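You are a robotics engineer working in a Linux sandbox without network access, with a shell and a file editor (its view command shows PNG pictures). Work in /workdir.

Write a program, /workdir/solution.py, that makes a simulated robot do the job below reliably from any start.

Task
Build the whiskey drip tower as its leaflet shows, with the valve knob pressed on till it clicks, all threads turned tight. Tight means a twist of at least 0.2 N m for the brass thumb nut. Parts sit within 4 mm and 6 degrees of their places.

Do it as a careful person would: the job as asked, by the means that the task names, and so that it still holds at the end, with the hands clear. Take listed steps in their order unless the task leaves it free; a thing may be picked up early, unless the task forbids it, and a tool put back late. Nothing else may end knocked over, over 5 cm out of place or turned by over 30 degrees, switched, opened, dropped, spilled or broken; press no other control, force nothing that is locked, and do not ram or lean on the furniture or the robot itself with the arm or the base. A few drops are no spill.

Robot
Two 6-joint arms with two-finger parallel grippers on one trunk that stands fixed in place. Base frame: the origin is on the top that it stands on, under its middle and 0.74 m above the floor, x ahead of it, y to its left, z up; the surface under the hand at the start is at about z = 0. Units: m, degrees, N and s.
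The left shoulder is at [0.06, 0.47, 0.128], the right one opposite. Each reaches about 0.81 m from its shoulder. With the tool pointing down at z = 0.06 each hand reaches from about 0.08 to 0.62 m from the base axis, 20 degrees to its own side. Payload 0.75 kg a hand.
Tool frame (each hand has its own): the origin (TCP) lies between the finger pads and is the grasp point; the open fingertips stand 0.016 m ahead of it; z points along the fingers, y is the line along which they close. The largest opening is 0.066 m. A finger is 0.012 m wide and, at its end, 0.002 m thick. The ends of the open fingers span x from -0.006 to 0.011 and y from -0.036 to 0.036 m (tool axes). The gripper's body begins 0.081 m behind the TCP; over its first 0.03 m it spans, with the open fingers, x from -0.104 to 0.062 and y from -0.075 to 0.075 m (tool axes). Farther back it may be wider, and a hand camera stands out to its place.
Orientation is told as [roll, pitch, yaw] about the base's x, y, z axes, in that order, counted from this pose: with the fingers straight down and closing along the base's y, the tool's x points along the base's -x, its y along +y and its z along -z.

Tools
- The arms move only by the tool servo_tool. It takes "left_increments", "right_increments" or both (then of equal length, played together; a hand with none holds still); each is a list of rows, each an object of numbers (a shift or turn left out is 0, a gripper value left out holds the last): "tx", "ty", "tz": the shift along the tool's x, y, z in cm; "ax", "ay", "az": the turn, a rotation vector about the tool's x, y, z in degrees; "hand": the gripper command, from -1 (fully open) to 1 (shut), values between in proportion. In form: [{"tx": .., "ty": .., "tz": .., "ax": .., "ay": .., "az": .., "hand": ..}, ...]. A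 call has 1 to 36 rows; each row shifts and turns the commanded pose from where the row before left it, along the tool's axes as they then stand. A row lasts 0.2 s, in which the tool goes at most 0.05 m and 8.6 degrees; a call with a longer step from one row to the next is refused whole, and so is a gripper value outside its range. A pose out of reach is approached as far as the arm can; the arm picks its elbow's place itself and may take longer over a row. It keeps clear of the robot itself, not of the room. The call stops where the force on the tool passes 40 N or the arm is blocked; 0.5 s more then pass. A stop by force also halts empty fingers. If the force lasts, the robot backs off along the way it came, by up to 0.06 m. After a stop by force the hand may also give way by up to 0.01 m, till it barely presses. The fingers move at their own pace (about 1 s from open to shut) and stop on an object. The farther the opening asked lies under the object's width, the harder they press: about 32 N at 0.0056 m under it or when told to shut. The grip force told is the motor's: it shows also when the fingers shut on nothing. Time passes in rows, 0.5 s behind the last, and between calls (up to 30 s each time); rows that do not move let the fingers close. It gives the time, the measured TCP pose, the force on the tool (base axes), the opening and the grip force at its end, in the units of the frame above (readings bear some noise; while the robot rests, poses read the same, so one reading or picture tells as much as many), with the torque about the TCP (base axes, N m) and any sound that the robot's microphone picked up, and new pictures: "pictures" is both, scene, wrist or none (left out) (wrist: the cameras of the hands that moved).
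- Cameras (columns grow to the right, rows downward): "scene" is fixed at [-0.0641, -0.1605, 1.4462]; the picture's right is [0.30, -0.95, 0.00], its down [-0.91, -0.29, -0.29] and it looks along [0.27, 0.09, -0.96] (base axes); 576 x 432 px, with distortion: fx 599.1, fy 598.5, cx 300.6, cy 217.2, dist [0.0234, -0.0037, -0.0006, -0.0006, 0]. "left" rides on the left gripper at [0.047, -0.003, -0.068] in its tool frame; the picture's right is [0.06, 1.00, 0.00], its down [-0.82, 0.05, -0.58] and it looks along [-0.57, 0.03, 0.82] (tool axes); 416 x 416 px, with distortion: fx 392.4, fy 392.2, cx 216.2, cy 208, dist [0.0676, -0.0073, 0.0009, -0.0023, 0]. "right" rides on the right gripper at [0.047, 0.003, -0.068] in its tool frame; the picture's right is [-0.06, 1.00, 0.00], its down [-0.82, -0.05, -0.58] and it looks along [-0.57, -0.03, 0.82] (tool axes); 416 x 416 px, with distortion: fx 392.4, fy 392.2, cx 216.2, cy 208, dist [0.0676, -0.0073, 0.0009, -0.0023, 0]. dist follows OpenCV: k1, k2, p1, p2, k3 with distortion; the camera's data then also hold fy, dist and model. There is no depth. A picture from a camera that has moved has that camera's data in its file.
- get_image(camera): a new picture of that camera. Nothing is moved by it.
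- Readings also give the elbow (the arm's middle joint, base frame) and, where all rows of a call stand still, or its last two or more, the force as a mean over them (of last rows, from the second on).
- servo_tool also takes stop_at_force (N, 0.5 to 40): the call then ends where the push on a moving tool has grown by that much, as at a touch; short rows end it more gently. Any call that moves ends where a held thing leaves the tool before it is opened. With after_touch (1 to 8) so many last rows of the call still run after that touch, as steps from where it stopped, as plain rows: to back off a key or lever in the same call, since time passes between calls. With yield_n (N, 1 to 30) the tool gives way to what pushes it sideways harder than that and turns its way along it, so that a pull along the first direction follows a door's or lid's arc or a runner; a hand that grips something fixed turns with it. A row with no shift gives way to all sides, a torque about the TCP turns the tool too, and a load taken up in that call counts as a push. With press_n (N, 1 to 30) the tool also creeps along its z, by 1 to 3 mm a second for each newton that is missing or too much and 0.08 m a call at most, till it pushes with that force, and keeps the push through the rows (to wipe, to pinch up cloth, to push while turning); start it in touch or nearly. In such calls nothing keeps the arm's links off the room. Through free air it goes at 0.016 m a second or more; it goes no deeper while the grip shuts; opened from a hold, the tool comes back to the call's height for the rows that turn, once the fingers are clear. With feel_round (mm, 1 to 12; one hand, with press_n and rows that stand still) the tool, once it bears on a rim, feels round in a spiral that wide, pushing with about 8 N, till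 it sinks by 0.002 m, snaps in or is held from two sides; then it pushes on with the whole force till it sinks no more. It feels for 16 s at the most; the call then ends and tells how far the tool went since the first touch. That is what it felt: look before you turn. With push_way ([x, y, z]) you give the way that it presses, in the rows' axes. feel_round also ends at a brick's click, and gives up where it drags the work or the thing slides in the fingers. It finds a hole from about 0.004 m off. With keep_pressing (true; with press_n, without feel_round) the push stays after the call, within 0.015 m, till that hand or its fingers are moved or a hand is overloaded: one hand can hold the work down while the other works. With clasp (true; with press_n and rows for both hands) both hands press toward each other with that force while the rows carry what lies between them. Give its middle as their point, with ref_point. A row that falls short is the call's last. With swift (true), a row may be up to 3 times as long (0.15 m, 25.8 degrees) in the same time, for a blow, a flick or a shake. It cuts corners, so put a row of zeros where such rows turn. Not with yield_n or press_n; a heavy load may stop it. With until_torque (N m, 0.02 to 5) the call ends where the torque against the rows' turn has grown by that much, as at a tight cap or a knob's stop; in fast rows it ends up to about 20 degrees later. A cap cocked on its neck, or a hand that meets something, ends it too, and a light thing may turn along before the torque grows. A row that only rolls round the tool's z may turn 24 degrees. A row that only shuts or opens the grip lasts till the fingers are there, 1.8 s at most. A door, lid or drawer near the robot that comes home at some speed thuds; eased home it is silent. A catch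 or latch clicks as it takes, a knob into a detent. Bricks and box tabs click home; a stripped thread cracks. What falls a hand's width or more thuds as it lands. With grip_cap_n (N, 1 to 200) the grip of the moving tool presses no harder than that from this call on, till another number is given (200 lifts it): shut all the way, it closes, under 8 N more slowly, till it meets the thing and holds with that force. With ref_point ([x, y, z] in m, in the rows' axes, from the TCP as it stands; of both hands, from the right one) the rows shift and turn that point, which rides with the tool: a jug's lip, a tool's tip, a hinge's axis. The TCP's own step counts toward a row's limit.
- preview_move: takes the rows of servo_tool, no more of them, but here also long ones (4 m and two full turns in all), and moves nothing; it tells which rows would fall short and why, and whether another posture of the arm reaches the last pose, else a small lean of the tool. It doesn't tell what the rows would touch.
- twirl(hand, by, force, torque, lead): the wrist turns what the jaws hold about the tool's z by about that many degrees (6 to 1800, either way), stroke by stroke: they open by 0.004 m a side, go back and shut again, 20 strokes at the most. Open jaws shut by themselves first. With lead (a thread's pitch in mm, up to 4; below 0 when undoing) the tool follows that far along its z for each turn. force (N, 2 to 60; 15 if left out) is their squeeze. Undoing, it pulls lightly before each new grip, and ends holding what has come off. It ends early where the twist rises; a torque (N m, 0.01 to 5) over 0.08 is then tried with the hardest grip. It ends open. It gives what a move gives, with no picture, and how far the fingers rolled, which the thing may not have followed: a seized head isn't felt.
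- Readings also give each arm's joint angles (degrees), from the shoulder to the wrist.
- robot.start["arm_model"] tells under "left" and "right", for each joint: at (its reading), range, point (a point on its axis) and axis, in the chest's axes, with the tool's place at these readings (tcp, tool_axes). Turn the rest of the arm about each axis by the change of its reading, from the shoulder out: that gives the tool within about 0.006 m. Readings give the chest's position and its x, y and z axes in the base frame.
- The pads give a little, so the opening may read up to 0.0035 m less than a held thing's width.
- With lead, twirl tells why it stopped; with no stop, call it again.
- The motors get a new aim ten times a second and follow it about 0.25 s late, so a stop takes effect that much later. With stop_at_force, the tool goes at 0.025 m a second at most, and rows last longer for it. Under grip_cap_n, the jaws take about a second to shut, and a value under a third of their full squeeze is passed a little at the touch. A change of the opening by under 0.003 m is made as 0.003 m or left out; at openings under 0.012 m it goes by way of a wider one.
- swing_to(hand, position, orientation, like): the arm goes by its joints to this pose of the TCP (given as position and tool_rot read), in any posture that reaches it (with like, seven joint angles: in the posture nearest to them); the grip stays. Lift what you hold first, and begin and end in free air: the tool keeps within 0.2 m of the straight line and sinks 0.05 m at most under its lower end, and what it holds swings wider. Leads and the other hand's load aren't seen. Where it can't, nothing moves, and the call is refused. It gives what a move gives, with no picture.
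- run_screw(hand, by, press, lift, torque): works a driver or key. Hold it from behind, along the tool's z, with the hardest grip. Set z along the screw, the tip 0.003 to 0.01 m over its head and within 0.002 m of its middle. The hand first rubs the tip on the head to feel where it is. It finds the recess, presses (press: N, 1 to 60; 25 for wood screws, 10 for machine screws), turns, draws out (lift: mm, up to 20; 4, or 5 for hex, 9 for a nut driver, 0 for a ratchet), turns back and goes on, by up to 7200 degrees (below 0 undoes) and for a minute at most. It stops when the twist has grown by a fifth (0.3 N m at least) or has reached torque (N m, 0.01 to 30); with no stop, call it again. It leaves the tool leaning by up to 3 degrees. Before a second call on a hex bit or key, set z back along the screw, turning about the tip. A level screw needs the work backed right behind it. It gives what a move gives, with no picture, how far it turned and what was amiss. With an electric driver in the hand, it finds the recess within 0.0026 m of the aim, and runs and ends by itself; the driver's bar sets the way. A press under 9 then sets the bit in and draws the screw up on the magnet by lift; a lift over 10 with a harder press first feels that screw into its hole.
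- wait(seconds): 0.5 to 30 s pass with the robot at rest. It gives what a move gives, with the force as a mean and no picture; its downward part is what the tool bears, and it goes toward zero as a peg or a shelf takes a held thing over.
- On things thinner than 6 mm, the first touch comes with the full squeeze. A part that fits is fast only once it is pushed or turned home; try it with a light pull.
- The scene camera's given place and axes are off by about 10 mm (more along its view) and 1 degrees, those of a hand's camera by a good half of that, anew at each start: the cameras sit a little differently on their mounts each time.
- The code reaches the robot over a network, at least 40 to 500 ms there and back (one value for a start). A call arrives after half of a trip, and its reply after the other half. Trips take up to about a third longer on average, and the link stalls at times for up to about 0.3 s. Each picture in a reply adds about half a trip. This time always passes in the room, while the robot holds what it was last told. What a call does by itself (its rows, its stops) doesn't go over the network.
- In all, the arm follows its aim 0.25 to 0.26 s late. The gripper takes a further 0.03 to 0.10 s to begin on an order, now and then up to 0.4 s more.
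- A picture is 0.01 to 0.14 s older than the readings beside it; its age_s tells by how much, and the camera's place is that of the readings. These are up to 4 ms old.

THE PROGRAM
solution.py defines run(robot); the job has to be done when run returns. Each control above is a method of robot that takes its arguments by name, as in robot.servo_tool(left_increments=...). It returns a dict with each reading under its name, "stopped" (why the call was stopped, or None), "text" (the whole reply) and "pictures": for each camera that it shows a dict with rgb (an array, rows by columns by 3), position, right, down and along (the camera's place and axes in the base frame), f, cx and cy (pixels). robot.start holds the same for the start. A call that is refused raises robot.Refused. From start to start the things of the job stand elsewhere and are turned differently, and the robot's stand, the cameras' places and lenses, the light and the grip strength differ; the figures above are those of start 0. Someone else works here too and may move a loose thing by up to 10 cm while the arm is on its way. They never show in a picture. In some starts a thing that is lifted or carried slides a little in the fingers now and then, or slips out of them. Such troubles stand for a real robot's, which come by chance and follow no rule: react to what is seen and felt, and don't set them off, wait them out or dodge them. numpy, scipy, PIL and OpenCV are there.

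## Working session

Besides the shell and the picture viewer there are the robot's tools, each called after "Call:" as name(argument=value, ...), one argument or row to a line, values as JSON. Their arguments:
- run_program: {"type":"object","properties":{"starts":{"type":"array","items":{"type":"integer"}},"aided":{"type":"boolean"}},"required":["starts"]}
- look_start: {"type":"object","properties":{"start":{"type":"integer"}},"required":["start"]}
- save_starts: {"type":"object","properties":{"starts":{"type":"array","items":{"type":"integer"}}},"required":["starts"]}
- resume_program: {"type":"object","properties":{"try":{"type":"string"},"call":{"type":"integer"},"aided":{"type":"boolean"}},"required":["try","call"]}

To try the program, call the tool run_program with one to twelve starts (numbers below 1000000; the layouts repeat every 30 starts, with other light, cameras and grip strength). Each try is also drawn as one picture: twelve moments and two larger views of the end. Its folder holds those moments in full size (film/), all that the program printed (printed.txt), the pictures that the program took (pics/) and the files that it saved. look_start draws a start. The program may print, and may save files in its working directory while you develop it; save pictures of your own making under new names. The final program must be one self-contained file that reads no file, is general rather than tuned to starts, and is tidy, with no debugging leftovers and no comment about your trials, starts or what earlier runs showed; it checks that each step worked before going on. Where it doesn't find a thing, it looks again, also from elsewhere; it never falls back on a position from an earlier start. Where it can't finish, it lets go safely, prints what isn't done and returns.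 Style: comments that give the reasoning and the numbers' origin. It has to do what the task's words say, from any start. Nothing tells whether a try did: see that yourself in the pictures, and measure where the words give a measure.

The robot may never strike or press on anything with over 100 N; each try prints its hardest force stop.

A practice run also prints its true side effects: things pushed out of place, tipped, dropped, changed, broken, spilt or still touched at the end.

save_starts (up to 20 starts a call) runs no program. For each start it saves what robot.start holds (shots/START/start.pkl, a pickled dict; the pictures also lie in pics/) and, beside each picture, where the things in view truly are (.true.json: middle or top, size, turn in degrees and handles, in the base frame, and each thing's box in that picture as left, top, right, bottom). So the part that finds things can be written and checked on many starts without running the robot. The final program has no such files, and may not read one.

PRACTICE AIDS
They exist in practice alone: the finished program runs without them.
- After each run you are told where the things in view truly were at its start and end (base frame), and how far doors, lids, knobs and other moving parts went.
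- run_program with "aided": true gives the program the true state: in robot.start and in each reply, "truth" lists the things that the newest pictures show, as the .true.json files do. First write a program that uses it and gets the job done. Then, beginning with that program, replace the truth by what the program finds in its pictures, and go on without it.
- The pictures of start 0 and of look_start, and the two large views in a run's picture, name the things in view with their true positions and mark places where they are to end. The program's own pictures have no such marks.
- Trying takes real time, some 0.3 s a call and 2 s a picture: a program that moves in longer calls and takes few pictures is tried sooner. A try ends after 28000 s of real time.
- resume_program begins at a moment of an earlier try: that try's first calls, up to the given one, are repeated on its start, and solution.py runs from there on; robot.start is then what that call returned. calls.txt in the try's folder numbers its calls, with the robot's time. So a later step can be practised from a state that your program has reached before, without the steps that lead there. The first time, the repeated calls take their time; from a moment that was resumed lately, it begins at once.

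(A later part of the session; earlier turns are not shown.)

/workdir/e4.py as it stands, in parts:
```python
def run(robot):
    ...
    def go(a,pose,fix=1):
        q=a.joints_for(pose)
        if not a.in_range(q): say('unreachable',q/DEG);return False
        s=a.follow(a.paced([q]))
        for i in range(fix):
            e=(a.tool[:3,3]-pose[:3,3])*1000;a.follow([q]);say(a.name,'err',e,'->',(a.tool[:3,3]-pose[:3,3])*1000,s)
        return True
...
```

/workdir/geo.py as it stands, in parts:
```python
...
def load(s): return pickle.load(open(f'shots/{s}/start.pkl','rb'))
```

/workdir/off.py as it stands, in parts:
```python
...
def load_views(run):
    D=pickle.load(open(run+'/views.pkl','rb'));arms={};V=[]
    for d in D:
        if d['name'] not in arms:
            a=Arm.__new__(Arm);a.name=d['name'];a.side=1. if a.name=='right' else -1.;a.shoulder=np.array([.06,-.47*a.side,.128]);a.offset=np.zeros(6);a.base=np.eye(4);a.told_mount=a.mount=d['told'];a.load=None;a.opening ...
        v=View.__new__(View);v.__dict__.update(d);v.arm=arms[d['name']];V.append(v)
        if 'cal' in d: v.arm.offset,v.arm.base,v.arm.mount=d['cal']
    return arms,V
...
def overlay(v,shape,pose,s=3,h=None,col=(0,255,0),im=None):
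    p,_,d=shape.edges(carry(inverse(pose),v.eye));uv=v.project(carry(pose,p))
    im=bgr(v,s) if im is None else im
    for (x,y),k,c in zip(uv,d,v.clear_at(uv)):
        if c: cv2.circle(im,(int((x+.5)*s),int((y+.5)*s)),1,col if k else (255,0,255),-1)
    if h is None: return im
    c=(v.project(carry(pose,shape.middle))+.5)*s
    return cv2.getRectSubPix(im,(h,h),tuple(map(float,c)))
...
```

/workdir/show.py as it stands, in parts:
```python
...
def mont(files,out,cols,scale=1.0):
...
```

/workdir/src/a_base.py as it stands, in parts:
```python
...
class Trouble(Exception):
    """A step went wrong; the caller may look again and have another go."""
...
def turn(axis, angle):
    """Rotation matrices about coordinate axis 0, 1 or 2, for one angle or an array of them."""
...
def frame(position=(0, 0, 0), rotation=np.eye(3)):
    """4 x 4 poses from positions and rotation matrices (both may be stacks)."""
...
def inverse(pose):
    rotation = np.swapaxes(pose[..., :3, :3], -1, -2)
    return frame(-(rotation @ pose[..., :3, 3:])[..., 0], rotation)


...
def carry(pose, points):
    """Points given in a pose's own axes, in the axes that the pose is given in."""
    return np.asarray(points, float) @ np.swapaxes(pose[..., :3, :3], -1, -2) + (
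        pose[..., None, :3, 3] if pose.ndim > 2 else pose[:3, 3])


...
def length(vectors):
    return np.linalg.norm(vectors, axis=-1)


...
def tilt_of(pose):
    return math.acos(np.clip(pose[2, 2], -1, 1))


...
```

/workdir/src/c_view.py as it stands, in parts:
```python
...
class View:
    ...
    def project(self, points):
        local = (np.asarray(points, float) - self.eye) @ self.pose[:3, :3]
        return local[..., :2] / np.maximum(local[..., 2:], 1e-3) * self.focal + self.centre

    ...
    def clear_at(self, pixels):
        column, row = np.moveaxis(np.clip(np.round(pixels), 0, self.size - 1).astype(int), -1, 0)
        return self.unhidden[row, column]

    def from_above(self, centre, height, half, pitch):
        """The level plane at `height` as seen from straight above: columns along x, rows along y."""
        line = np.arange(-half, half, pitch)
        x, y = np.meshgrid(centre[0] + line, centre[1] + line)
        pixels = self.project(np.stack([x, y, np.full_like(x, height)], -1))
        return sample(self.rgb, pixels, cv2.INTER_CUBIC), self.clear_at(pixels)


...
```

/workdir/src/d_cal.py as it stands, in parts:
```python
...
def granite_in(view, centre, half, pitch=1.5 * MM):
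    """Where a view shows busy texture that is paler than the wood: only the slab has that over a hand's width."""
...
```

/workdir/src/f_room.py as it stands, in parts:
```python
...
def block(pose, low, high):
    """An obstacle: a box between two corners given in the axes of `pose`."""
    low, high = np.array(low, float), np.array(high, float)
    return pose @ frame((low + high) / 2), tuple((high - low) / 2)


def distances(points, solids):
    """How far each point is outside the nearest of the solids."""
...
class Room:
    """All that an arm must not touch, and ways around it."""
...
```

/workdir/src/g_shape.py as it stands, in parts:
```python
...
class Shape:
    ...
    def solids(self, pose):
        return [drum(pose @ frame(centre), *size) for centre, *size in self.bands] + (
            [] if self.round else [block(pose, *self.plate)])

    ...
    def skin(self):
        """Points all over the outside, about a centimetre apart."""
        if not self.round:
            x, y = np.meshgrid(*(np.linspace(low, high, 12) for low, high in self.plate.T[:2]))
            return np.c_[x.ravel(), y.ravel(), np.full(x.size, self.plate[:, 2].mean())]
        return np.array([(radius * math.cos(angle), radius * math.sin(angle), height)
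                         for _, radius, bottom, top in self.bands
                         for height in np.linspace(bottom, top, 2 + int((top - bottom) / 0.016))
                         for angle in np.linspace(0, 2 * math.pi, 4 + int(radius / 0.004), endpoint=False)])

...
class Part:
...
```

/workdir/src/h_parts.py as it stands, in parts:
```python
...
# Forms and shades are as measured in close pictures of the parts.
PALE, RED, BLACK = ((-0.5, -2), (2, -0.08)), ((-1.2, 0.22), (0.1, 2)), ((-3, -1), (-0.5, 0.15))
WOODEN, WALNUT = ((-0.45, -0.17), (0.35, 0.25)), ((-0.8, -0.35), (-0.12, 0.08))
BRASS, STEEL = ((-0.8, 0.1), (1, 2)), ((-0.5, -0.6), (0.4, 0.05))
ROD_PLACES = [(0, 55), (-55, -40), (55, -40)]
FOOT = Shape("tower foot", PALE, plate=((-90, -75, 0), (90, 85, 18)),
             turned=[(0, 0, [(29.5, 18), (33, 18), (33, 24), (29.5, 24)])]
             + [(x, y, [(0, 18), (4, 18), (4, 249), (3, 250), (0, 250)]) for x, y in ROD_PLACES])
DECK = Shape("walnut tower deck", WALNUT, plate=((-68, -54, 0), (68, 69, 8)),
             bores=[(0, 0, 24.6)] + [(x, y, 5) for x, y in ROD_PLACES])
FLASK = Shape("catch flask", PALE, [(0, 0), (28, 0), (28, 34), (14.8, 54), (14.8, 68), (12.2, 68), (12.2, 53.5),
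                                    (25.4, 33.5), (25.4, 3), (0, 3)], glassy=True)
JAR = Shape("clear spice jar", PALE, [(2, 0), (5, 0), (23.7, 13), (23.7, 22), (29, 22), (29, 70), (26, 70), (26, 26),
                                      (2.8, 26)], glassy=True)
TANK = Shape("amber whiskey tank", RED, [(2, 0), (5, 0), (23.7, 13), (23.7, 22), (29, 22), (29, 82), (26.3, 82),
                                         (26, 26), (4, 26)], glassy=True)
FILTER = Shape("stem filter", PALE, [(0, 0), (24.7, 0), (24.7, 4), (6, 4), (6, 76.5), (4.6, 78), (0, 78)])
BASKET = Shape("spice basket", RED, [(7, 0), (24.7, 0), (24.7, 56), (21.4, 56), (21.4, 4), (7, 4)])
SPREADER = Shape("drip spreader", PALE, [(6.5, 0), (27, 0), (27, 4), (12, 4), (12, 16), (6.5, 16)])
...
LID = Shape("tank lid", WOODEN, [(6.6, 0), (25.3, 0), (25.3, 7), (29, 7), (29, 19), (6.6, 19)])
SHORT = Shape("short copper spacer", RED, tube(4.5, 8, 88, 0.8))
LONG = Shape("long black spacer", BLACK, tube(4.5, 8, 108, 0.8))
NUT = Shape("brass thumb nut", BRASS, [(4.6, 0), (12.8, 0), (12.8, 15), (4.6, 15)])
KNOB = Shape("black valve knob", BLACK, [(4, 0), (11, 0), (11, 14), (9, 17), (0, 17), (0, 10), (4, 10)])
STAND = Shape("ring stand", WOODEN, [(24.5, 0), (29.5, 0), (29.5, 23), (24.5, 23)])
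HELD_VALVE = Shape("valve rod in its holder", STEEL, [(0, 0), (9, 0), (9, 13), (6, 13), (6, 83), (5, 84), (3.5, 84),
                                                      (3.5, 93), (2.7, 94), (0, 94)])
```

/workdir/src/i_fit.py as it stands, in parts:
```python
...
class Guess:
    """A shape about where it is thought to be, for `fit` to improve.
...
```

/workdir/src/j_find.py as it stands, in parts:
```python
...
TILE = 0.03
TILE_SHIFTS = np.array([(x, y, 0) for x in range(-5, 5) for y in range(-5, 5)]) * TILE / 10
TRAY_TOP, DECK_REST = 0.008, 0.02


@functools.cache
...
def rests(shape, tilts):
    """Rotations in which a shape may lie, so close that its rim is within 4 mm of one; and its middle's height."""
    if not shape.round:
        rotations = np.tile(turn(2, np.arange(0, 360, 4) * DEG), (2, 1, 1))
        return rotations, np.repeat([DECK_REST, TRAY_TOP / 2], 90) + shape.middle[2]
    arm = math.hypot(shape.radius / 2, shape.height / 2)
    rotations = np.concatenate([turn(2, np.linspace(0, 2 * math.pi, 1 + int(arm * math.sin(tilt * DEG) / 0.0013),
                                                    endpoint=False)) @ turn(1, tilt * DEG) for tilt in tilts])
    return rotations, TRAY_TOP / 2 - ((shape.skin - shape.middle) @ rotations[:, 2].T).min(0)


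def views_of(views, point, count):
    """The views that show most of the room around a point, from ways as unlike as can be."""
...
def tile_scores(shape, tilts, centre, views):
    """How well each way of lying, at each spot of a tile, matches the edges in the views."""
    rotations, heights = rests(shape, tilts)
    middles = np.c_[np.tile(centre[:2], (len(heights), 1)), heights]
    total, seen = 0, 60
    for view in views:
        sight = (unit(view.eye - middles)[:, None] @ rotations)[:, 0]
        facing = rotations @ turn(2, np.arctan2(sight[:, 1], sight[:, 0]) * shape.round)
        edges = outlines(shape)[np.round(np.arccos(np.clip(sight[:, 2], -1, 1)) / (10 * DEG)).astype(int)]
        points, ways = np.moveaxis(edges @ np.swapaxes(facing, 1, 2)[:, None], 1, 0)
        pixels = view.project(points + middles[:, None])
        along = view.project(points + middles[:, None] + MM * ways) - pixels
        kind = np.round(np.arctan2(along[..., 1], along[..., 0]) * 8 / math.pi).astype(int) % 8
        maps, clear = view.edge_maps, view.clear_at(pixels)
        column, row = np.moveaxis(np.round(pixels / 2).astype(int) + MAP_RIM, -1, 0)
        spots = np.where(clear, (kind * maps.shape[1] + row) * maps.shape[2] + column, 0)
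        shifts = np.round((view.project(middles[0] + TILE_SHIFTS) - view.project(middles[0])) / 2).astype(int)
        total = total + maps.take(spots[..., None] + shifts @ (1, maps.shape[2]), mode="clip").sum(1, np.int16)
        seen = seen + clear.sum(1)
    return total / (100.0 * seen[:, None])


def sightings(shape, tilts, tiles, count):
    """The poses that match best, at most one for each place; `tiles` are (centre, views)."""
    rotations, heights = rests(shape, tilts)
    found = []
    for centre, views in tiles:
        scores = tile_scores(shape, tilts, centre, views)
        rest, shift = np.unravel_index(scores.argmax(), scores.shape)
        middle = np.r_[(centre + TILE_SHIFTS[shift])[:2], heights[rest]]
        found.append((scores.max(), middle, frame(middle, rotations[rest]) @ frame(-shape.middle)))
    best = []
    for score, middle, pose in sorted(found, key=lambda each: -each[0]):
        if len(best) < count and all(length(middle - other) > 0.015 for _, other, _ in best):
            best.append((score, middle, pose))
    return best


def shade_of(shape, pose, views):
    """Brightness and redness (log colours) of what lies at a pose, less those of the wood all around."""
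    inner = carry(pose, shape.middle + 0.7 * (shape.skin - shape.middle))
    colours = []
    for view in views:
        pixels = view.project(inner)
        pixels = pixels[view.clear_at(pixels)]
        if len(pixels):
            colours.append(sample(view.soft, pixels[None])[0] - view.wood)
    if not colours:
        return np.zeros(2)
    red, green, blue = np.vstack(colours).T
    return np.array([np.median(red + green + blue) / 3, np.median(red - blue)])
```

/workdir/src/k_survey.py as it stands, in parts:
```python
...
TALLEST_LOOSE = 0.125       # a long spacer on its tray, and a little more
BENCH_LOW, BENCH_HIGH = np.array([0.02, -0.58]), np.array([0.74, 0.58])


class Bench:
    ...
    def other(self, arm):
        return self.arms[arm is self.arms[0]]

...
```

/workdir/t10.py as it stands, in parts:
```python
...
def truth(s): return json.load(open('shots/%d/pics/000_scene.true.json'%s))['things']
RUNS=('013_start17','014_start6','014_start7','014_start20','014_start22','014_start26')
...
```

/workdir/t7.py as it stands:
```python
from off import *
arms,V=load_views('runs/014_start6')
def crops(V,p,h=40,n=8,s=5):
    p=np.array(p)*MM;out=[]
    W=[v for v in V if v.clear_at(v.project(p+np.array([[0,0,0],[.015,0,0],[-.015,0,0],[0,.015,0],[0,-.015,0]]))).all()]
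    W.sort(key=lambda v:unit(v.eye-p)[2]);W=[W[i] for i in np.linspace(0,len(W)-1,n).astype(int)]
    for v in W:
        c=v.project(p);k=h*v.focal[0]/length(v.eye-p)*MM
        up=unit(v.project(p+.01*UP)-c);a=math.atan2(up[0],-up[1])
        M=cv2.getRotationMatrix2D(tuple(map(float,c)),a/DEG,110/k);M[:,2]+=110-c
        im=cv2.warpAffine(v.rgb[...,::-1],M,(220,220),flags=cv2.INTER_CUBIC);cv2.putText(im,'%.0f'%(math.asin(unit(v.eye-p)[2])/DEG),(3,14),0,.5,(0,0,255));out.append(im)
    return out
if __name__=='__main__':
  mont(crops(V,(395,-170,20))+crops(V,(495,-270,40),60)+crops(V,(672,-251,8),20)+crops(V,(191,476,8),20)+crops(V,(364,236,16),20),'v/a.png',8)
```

```bash
cd /workdir; python3 - <<'EOF'
p='/workdir/src/h_parts.py';s=open(p).read()
s=s.replace("((-3, -1), (-0.5, 0.15))","((-3, -1), (-0.3, 0.15))").replace("BRASS, STEEL = ((-0.8, 0.1), (1, 2))","BRASS, STEEL = ((-0.8, -0.2), (1, 2))").replace("((-0.45, -0.17), (0.35, 0.25))","((-0.55, -0.2), (0.35, 0.25))")
s+='''KIT = [STAND] * 2 + [DECK] * 2 + [SHORT, LONG, NUT] * 3 + [
    FLASK, JAR, FILTER, BASKET, SPREADER, TANK, HELD_VALVE, LID, KNOB]
'''
open(p,'w').write(s)
p='/workdir/src/j_find.py';s=open(p).read()
a=s.index('def sightings');b=s.index('def shade_of')
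s=s[:a]+s[b:]
s=s.replace('''def shade_of(shape, pose, views):
    """Brightness and redness (log colours) of what lies at a pose, less those of the wood all around."""''','''def right_shade(shape, pose, views):
    """Whether what lies at a pose has the shape's brightness and redness."""''')
s=s.replace('''        return np.zeros(2)
''','''        return False
''').replace('''    return np.array([np.median(red + green + blue) / 3, np.median(red - blue)])
''','''    shade = np.array([np.median(red + green + blue) / 3, np.median(red - blue)])
    return bool(((shade > shape.shade[0]) & (shade < shape.shade[1])).all())
''')
s+='''

def overlap(first, second):
    """Whether two things (with a shape and a pose) could not both be where they are said to be."""
    return any((distances(carry(a.pose, a.shape.middle + 0.7 * (a.shape.skin - a.shape.middle)),
                          b.shape.solids(b.pose)) < 0).mean() > 0.15 for a, b in ((first, second), (second, first)))


def sightings(shape, tilts, tiles, views, known, count):
    """Fitted guesses at the places that look most like a shape; `tiles` are (centre, views)."""
    rotations, heights = rests(shape, tilts)
    matches = []
    for centre, near in tiles:
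        # A deck is slow to try in all its turns, so only where the dark wood is.
        if shape.round or right_shade(shape, frame(centre), near):
            scores = tile_scores(shape, tilts, centre, near)
            rest, shift = np.unravel_index(scores.argmax(), scores.shape)
            middle = np.r_[(centre + TILE_SHIFTS[shift])[:2], heights[rest]]
            matches.append((scores.max(), frame(middle, rotations[rest]) @ frame(-shape.middle), near))
    guesses = []
    for score, pose, near in sorted(matches, key=lambda match: -match[0])[:60]:
        guess = Guess(shape, pose, 4 * MM, 8 * DEG if shape.round else (1 * DEG, 1 * DEG, 3 * DEG))
        middle = carry(pose, shape.middle)
        if len(guesses) == count or score < 0.2:
            break
        if (all(length(middle - carry(other.pose, shape.middle)) > 0.015 for other in guesses)
                and right_shade(shape, pose, near) and not any(overlap(guess, part) for part in known)):
            guesses += fit([guess], views_of(views, middle, 6))
    return guesses


def find_parts(shapes, views, room, low=BENCH_LOW, high=BENCH_HIGH, known=()):
    """Looks for the shapes on a piece of the table: upright first, then leaning, lying or overturned."""
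    centres = np.array([(x, y, 0.015) for x in np.arange(low[0], high[0], TILE)
                        for y in np.arange(low[1], high[1], TILE)])
    centres = centres[distances(centres, room.fixed[1:]) > 0]
    missing, found = list(shapes), []
    for tilts in ((0, 13), (26, 40, 55, 68, 90), (180,)):
        taken = list(known) + found
        open_spots = centres[distances(centres, [solid for part in taken if part.shape is not STAND
                                                 for solid in part.shape.solids(part.pose)]) > -0.01]
        tiles = [(centre, views_of(views, centre + 0.015 * UP, 5)) for centre in open_spots] if missing else []
        tiles = [tile for tile in tiles if len(tile[1]) > 1]
        guesses = [guess for shape in dict.fromkeys(missing) if shape.round or not tilts[0]
                   for guess in sightings(shape, tilts, tiles, views, taken, missing.count(shape) + 3)]
        # Glass shows fainter edges than the rest, and many faint ones.
        for guess in sorted(guesses, key=lambda guess: -guess.score - 0.15 * guess.shape.glassy):
            if (guess.shape in missing and guess.score + 0.15 * guess.shape.glassy > 0.55
                    and not any(overlap(guess, part) for part in list(known) + found)):
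                missing.remove(guess.shape)
                found.append(Part(guess.shape, guess.pose))
                found[-1].score = guess.score
    return found


def find_foot(views, slab):
    """The foot's pose, from the slab's outline; of its four turns only one has the rods in their places."""
    half, pitch = 0.2, 1.5 * MM
    hits, looks = np.sum([granite_in(view, slab, half, pitch) for view in views], 0)
    granite = cv2.morphologyEx((hits > 0.5 * looks).astype(np.uint8), cv2.MORPH_CLOSE, np.ones((7, 7)))
    granite = cv2.morphologyEx(granite, cv2.MORPH_OPEN, cv2.getStructuringElement(cv2.MORPH_ELLIPSE, (31, 31)))
    outlines_found = cv2.findContours(granite, cv2.RETR_EXTERNAL, cv2.CHAIN_APPROX_NONE)[0]
    if not outlines_found:
        raise Trouble("the foot's slab does not show")
    middle, _, angle = cv2.minAreaRect(max(outlines_found, key=cv2.contourArea))
    middle = np.r_[slab[:2] - half + pitch * np.array(middle), 0]
    turns = [fit([Guess(FOOT, frame(middle, turn(2, (angle + more) * DEG)) @ frame(-FOOT.plate.mean(0) * (1, 1, 0)),
                        (5 * MM, 5 * MM, 0.1 * MM), (0.05 * DEG, 0.05 * DEG, 3 * DEG))], views[::3], (5, 3, 1.5))[0]
             for more in (0, 90, 180, 270)]
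    best = max(turns, key=lambda guess: guess.score)
    best = fit([Guess(FOOT, best.pose, (2 * MM, 2 * MM, 0.01 * MM), (0.01 * DEG, 0.01 * DEG, DEG))], views)[0]
    if best.score < 0.55:
        raise Trouble("the foot does not look as it should")
    return Part(FOOT, best.pose)


def find_leaflet(views):
    """The leaflet and its stand as an obstacle: a pale A3 sheet that leans back by 30 degrees, facing the robot."""
    centre, half, pitch = np.array([0.55, 0.0]), 0.45, 3 * MM
    hits = looks = 0
    for view in views:
        top, seen = view.from_above(centre, 0, half, pitch)
        top = np.log(top.astype(np.float32) + 20) - view.wood
        hits, looks = hits + (seen & (top[..., 0] - top[..., 2] < -0.2) & (top.mean(-1) > 0.05)), looks + seen
    pale = (hits / np.maximum(looks, 1)).astype(np.float32)
    # Its lower edge: pale for a strip behind it, not so before it and beside it.
    pattern = np.full((160, 16), -1.0, np.float32)
    pattern[10:150, 6:] = 1
    match = cv2.filter2D(pale, -1, pattern, anchor=(6, 80))[:, :int((0.66 - centre[0] + half) / pitch)]
    row, column = np.unravel_index(match.argmax(), match.shape)
    corner = frame((*(centre - half + pitch * np.array([column, row])), 0))
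    return [block(corner @ frame(rotation=turn(1, 30 * DEG)), (-0.006, -0.218, -0.02), (0.06, 0.218, 0.305)),
            block(corner, (0.05, -0.218, 0), (0.3, 0.218, 0.08))]
'''
s=s.replace('''TRAY_TOP, DECK_REST = 0.008, 0.02
''','''TRAY_TOP, DECK_REST = 0.008, 0.02
BENCH_LOW, BENCH_HIGH = np.array([-0.01, -0.56]), np.array([0.74, 0.59])
''')
open(p,'w').write(s)
p='/workdir/src/k_survey.py';s=open(p).read()
s=s.replace('''BENCH_LOW, BENCH_HIGH = np.array([0.02, -0.58]), np.array([0.74, 0.58])
''','')
open(p,'w').write(s)
p='/workdir/src/g_shape.py';s=open(p).read()
s=s.replace('''            return np.c_[x.ravel(), y.ravel(), np.full(x.size, self.plate[:, 2].mean())]''','''            return np.c_[x.ravel(), y.ravel(), np.full(x.size, self.plate[:, 2].mean())]''')
open(p,'w').write(s)
EOF
cat > t12.py <<'EOF'
from t10 import *
for r in [RUNS[int(a)] for a in sys.argv[1:]]:
    arms,V=load_views('runs/'+r);T=truth(int(r.split('start')[1]));slab=pickle.load(open('runs/'+r+'/extra.pkl','rb'))
    t=time.time();room=Room(list(arms.values()));foot=find_foot([v for v in V if v.clear_at(v.project(slab))],slab);L=find_leaflet(V);room.fixed+=L
    print(r,'leaflet',L[1][0][:3,3]*1000-(175,0,0),'%.1f'%(time.time()-t))
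    P=find_parts(KIT,V,room,known=[foot]);o=''
    d0=(carry(foot.pose,(0,5*MM,0))-T[0]['centre'])*(1,1,0)
    for p in P:
        c=[length(np.array(x['centre'])+d0-p.middle) for x in T if x['name'] in p.shape.name]
        o+=' %s %.2f t%d %s|'%(p.shape.name.split()[-1],p.score,tilt_of(p.pose)/DEG,'e%.0f'%(min(c)*1000) if c else '(%d,%d)'%tuple(p.middle[:2]*1000))
    m=list(KIT)
    for p in P: m.remove(p.shape)
    print(o,'\n  missing',[s.name for s in m],'%.1fs'%(time.time()-t))
    pickle.dump([(p.shape.name,p.pose) for p in [foot]+P],open('runs/'+r+'/parts.pkl','wb'))
EOF
python3 t12.py 0 1 2 > /tmp/a.txt & python3 t12.py 3 4 5; wait; cat /tmp/a.txt
```

```text
014_start20 leaflet [550.  18.  40.] 5.3
 nut 0.91 t1 (261,36)| spacer 0.87 t0 e1| spacer 0.87 t0 e1| filter 0.86 t0 e2| spacer 0.86 t0 e2| nut 0.85 t11 (239,479)| spreader 0.84 t0 e3| nut 0.83 t3 (145,276)| deck 0.83 t0 e9| deck 0.80 t0 e9| knob 0.75 t6 (502,-319)| stand 0.74 t0 (391,-266)| tank 0.59 t0 e2| stand 0.73 t0 (390,-167)| spacer 0.72 t0 e2| flask 0.56 t14 e405| basket 0.71 t0 e1| spacer 0.70 t0 e2| spacer 0.68 t0 e2| lid 0.67 t2 (652,-361)| holder 0.66 t0 e4| jar 0.53 t40 e2| 
  missing [] 47.4s
014_start22 leaflet [496.   9.  40.] 3.7
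 nut 0.86 t1 (113,277)| deck 0.84 t0 e8| spacer 0.82 t0 e1| spreader 0.81 t10 e1| spacer 0.80 t0 e0| deck 0.79 t0 e8| nut 0.79 t3 (340,496)| filter 0.79 t16 e1| spacer 0.79 t0 e0| knob 0.79 t4 (248,-264)| spacer 0.77 t0 e0| stand 0.77 t0 (336,-271)| nut 0.77 t10 (558,306)| spacer 0.77 t0 e0| spacer 0.76 t0 e0| flask 0.59 t0 e1| tank 0.58 t0 e1| holder 0.71 t0 e3| lid 0.71 t0 (34,-209)| stand 0.70 t0 (336,-171)| jar 0.54 t0 e1| basket 0.66 t0 e1| 
  missing [] 28.0s
014_start26 leaflet [559.  18.  40.] 7.2
 nut 0.90 t1 (198,155)| spacer 0.89 t0 e1| spacer 0.87 t0 e1| spreader 0.85 t0 e1| nut 0.84 t4 (195,449)| spacer 0.83 t0 e1| filter 0.82 t0 e1| deck 0.82 t0 e8| nut 0.80 t2 (199,302)| deck 0.80 t0 e8| spacer 0.80 t0 e1| jar 0.65 t0 e0| tank 0.64 t0 e0| knob 0.79 t6 (528,-340)| lid 0.78 t0 (409,-408)| spacer 0.78 t0 e1| spacer 0.76 t0 e1| flask 0.60 t11 e2| stand 0.75 t0 (390,-271)| stand 0.74 t0 (390,-171)| basket 0.71 t0 e1| holder 0.68 t0 e3| 
  missing [] 33.1s
013_start17 leaflet [556. -36.  40.] 5.3
 spreader 0.88 t0 e1| nut 0.87 t8 (398,431)| nut 0.85 t4 (189,400)| spacer 0.85 t0 e0| spacer 0.83 t0 e1| spacer 0.82 t0 e1| stand 0.81 t0 (395,-321)| knob 0.81 t7 (496,-182)| filter 0.80 t0 e1| deck 0.79 t0 e8| deck 0.77 t0 e7| spacer 0.77 t0 e1| stand 0.77 t0 (395,-221)| nut 0.76 t8 (352,158)| lid 0.76 t0 (328,-263)| spacer 0.74 t0 e1| spacer 0.73 t0 e0| tank 0.57 t0 e0| basket 0.70 t0 e0| flask 0.53 t1 e1| holder 0.64 t0 e3| jar 0.49 t0 e1| 
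  missing [] 29.6s
014_start6 leaflet [556.  27.  40.] 3.0
 spacer 0.88 t0 e0| nut 0.87 t9 (191,475)| spacer 0.86 t0 e1| deck 0.86 t0 e8| nut 0.85 t4 (249,345)| nut 0.85 t6 (364,235)| spacer 0.85 t0 e1| deck 0.83 t0 e8| spacer 0.81 t0 e0| stand 0.80 t0 (391,-269)| spacer 0.79 t0 e1| jar 0.63 t0 e1| spreader 0.78 t0 e1| flask 0.63 t0 e1| spacer 0.78 t0 e1| lid 0.78 t0 (511,-477)| stand 0.78 t0 (391,-169)| filter 0.76 t18 e2| knob 0.76 t5 (668,-251)| basket 0.74 t0 e0| holder 0.72 t0 e3| tank 0.65 t89 e0| 
  missing [] 46.6s
014_start7 leaflet [550.   3.  40.] 6.7
 spacer 0.88 t0 e1| filter 0.86 t0 e0| spacer 0.86 t0 e1| spacer 0.86 t0 e2| nut 0.84 t3 (553,255)| nut 0.82 t5 (332,517)| deck 0.82 t0 e8| deck 0.81 t0 e9| lid 0.80 t0 (472,-188)| spreader 0.79 t0 e1| spacer 0.78 t0 e1| tank 0.62 t0 e1| nut 0.77 t5 (303,338)| spacer 0.75 t0 e1| stand 0.74 t0 (386,-269)| stand 0.73 t0 (386,-169)| spacer 0.72 t0 e1| knob 0.72 t4 (479,-36)| flask 0.56 t0 e1| holder 0.70 t0 e3| jar 0.53 t0 e1| basket 0.63 t0 e1| 
  missing [] 32.0s
```

```bash
cd /workdir; cat > t13.py <<'EOF'
from t10 import *
from t7 import crops
r='014_start20';arms,V=load_views('runs/'+r);P=pickle.load(open('runs/'+r+'/parts.pkl','rb'))
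p=[p for n,p in P if 'flask' in n][0];print(p[:3,3]*1000)
ims=[]
for q in (p,frame((.375,-.397,.008))):
    W=views_of(V,carry(q,FLASK.middle),6);g=fit([Guess(FLASK,q,4*MM,8*DEG)],W)[0];print(g.score,g.pose[:3,3]*1000)
    ims+=[overlay(v,FLASK,g.pose,3,300) for v in W]+[np.zeros((300,300,3),np.uint8)]*(6-len(W))
mont(ims,'v/a.png',6)
EOF
python3 t13.py
```

```text
[400.43   5.74   8.84]
0.5350833213574487 [400.47   7.18   6.91]
0.4950123726712724 [ 375.49 -397.12    8.54]
```

View /workdir/v/a.png

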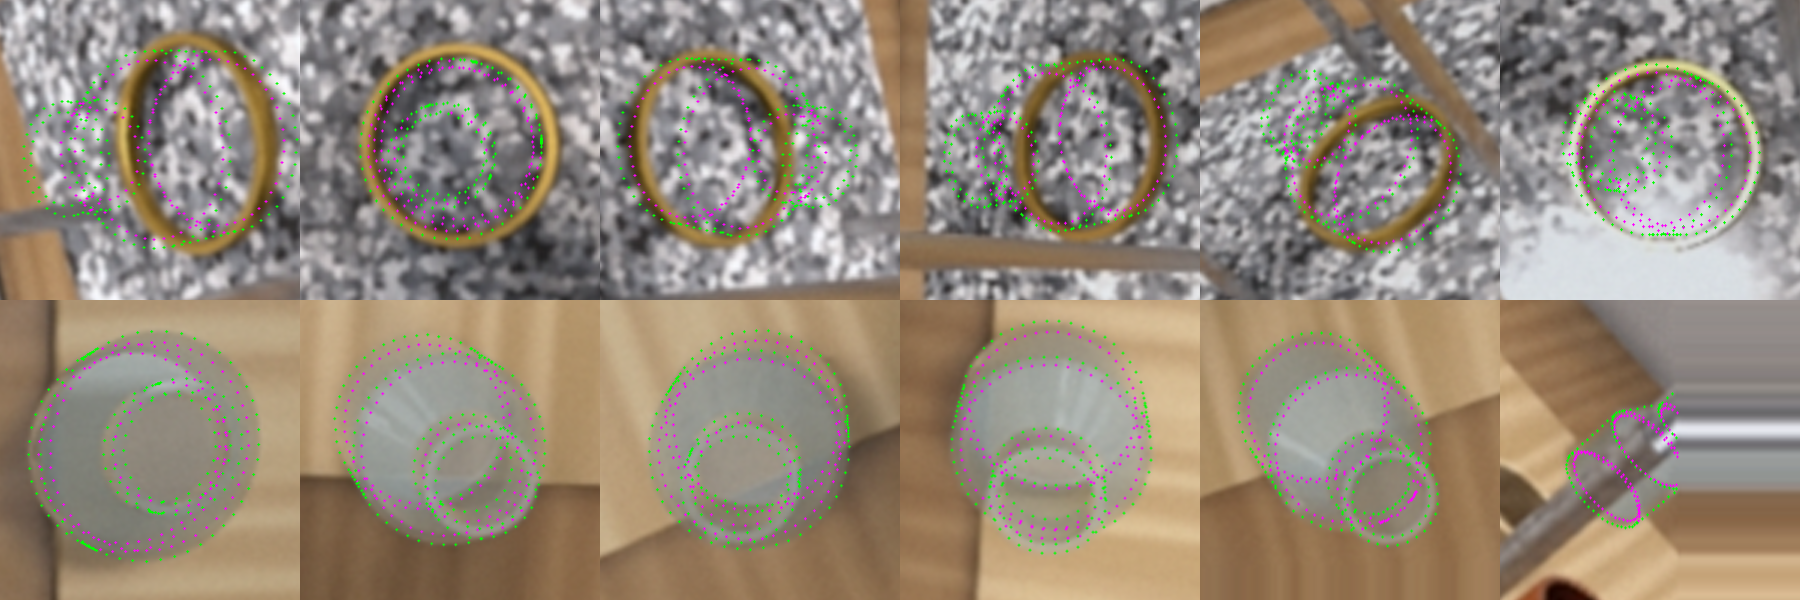

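```bash
cd /workdir; python3 - <<'EOF'
p='/workdir/src/j_find.py';s=open(p).read()
s=s.replace('''        return rotations, np.repeat([DECK_REST, TRAY_TOP / 2], 90) + shape.middle[2]''','''        return rotations, np.repeat([DECK_REST - TRAY_TOP / 2, 0], 90) + shape.middle[2]''')
s=s.replace('''    return rotations, TRAY_TOP / 2 - ((shape.skin''','''    return rotations, -((shape.skin''')
s=s.replace('''    middles = np.c_[np.tile(centre[:2], (len(heights), 1)), heights]
''','''    middles = centre + heights[:, None] * UP
''')
s=s.replace('''        if shape.round or right_shade(shape, frame(centre), near):''','''        if shape.round or right_shade(shape, frame(centre + 0.01 * UP), near):''')
s=s.replace('''            middle = np.r_[(centre + TILE_SHIFTS[shift])[:2], heights[rest]]
''','''            middle = centre + TILE_SHIFTS[shift] + heights[rest] * UP
''')
s=s.replace('''            guesses += fit([guess], views_of(views, middle, 6))
''','''            guesses += fit([guess], views_of(views, middle, 6))
            guess.score = (guess.score + score) / 2
''')
a=s.index('    centres = np.array([(x, y, 0.015)');b=s.index('def find_foot')
s=s[:a]+'''    centres = np.array([(x, y, TRAY_TOP / 2) for x in np.arange(low[0], high[0], TILE)
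                        for y in np.arange(low[1], high[1], TILE)])
    centres = centres[distances(centres + 0.01 * UP, room.fixed[1:]) > 0]
    for part in known:
        if not part.shape.round and part.pose[2, 3] < 2 * DECK_REST:
            local = carry(inverse(part.pose), centres)[:, :2]
            over = ((local > part.shape.plate[0, :2]) & (local < part.shape.plate[1, :2])).all(1)
            centres[over, 2] = part.pose[2, 3] + part.shape.plate[1, 2]
    tiles = [(centre, views_of(views, centre + 0.025 * UP, 5)) for centre in centres]
    tiles = [tile for tile in tiles if len(tile[1]) > 1]
    missing, found = list(shapes), []
    for tilts in ((0, 13), (26, 40, 55, 68, 90), (180,)):
        guesses = [guess for shape in dict.fromkeys(missing) if shape.round or not tilts[0]
                   for guess in sightings(shape, tilts, tiles, views, list(known) + found, missing.count(shape) + 3)]
        for guess in sorted(guesses, key=lambda guess: -guess.score):
            if (guess.shape in missing and guess.score > 0.44
                    and not any(overlap(guess, part) for part in list(known) + found)):
                missing.remove(guess.shape)
                found.append(Part(guess.shape, guess.pose))
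                found[-1].score = guess.score
            elif not any(overlap(guess, part) for part in list(known) + found): print('   rest', guess.shape.name, round(guess.score,2), guess.pose[:3,3]*1000) if guess.score>.36 else 0
    return found


'''+s[b:]
open(p,'w').write(s)
EOF
python3 t12.py 0 1 2 > /tmp/a.txt & python3 t12.py 3 4 5; wait; cat /tmp/a.txt
```

```text
014_start20 leaflet [550.  18.  40.] 5.5
   rest stem filter 0.41 [390.59  13.67  19.78]
   rest catch flask 0.4 [396.5    8.33  16.34]
 spacer 0.73 t0 e1| stand 0.72 t0 (390,-167)| nut 0.71 t11 (239,479)| filter 0.71 t0 e2| stand 0.71 t0 (391,-266)| spacer 0.71 t0 e1| knob 0.69 t6 (502,-319)| spacer 0.69 t0 e2| nut 0.68 t1 (261,36)| deck 0.68 t0 e9| spreader 0.67 t0 e3| deck 0.66 t0 e9| nut 0.66 t3 (145,276)| lid 0.64 t2 (652,-361)| basket 0.64 t0 e1| spacer 0.58 t0 e2| spacer 0.56 t0 e2| tank 0.55 t0 e2| spacer 0.54 t0 e2| holder 0.51 t0 e4| flask 0.51 t0 e2| jar 0.45 t40 e2| 
  missing [] 46.7s
014_start22 leaflet [496.   9.  40.] 3.5
 stand 0.72 t0 (336,-271)| spreader 0.70 t10 e1| knob 0.70 t4 (248,-264)| nut 0.69 t1 (113,277)| deck 0.67 t0 e8| nut 0.65 t3 (340,496)| spacer 0.64 t0 e0| lid 0.64 t0 (34,-209)| spacer 0.64 t0 e0| spacer 0.64 t0 e1| stand 0.63 t0 (336,-171)| filter 0.63 t16 e1| deck 0.63 t0 e8| spacer 0.62 t0 e0| spacer 0.60 t0 e0| nut 0.60 t10 (558,306)| spacer 0.60 t0 e0| basket 0.58 t0 e1| flask 0.56 t0 e1| holder 0.55 t0 e3| tank 0.55 t0 e1| jar 0.54 t0 e1| 
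  missing [] 30.1s
014_start26 leaflet [559.  18.  40.] 4.6
   rest drip spreader 0.41 [352.96  21.58  22.25]
   rest walnut tower deck 0.38 [452.27 208.09  11.57]
   rest catch flask 0.37 [351.76  19.3   15.39]
   rest valve rod in its holder 0.36 [ 561.24 -184.96    5.05]
 spacer 0.74 t0 e1| spacer 0.74 t0 e1| spreader 0.74 t0 e1| knob 0.74 t6 (528,-340)| lid 0.71 t0 (409,-408)| nut 0.70 t4 (195,449)| filter 0.69 t0 e1| nut 0.69 t1 (198,155)| nut 0.69 t2 (199,302)| spacer 0.68 t0 e1| stand 0.68 t0 (390,-171)| spacer 0.67 t0 e1| stand 0.67 t0 (390,-271)| deck 0.65 t0 e8| basket 0.65 t0 e1| deck 0.63 t0 e8| spacer 0.61 t0 e1| spacer 0.58 t0 e1| tank 0.57 t0 e0| jar 0.56 t0 e0| flask 0.54 t11 e2| holder 0.54 t0 e3| 
  missing [] 27.9s
013_start17 leaflet [556. -36.  40.] 5.4
   rest stem filter 0.45 [ 266.63 -395.57    6.27]
 spreader 0.77 t0 e1| stand 0.75 t0 (395,-321)| nut 0.73 t8 (398,431)| knob 0.72 t7 (496,-182)| stand 0.70 t0 (395,-221)| filter 0.70 t0 e1| lid 0.69 t0 (328,-263)| nut 0.68 t4 (189,400)| spacer 0.68 t0 e1| deck 0.67 t0 e8| spacer 0.65 t0 e1| spacer 0.65 t0 e1| spacer 0.64 t0 e0| basket 0.64 t0 e0| deck 0.63 t0 e7| spacer 0.62 t0 e0| nut 0.61 t8 (352,158)| spacer 0.59 t0 e1| jar 0.55 t0 e1| tank 0.52 t0 e0| holder 0.51 t0 e3| flask 0.50 t1 e1| 
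  missing [] 28.7s
014_start6 leaflet [556.  27.  40.] 3.6
   rest stem filter 0.49 [ 287.89 -312.92    3.42]
   rest stem filter 0.42 [ 544.85 -272.44   12.27]
 stand 0.75 t0 (391,-269)| spacer 0.74 t0 e1| stand 0.74 t0 (391,-169)| lid 0.73 t0 (511,-477)| nut 0.73 t6 (364,235)| spacer 0.71 t0 e1| nut 0.70 t9 (191,475)| nut 0.70 t4 (249,345)| spacer 0.70 t0 e0| spacer 0.69 t0 e0| spreader 0.69 t0 e1| deck 0.69 t0 e8| knob 0.68 t5 (668,-251)| deck 0.65 t0 e8| spacer 0.65 t0 e1| filter 0.64 t18 e2| basket 0.63 t0 e0| flask 0.62 t0 e1| spacer 0.62 t0 e1| jar 0.60 t0 e1| holder 0.56 t0 e3| tank 0.54 t89 e0| 
  missing [] 47.1s
014_start7 leaflet [550.   3.  40.] 5.3
   rest drip spreader 0.36 [ 347.33 -133.02   12.26]
 spacer 0.72 t0 e1| filter 0.71 t0 e0| lid 0.71 t0 (472,-188)| spacer 0.70 t0 e1| spacer 0.70 t0 e2| spreader 0.70 t0 e1| stand 0.69 t0 (386,-269)| stand 0.67 t0 (386,-169)| nut 0.67 t3 (553,255)| nut 0.67 t5 (303,338)| deck 0.67 t0 e8| nut 0.66 t5 (332,517)| deck 0.65 t0 e9| spacer 0.65 t0 e1| spacer 0.63 t0 e1| knob 0.62 t4 (479,-36)| basket 0.61 t0 e1| tank 0.60 t0 e1| spacer 0.57 t0 e1| flask 0.55 t0 e1| holder 0.53 t0 e3| jar 0.52 t0 e1| 
  missing [] 28.2s
```

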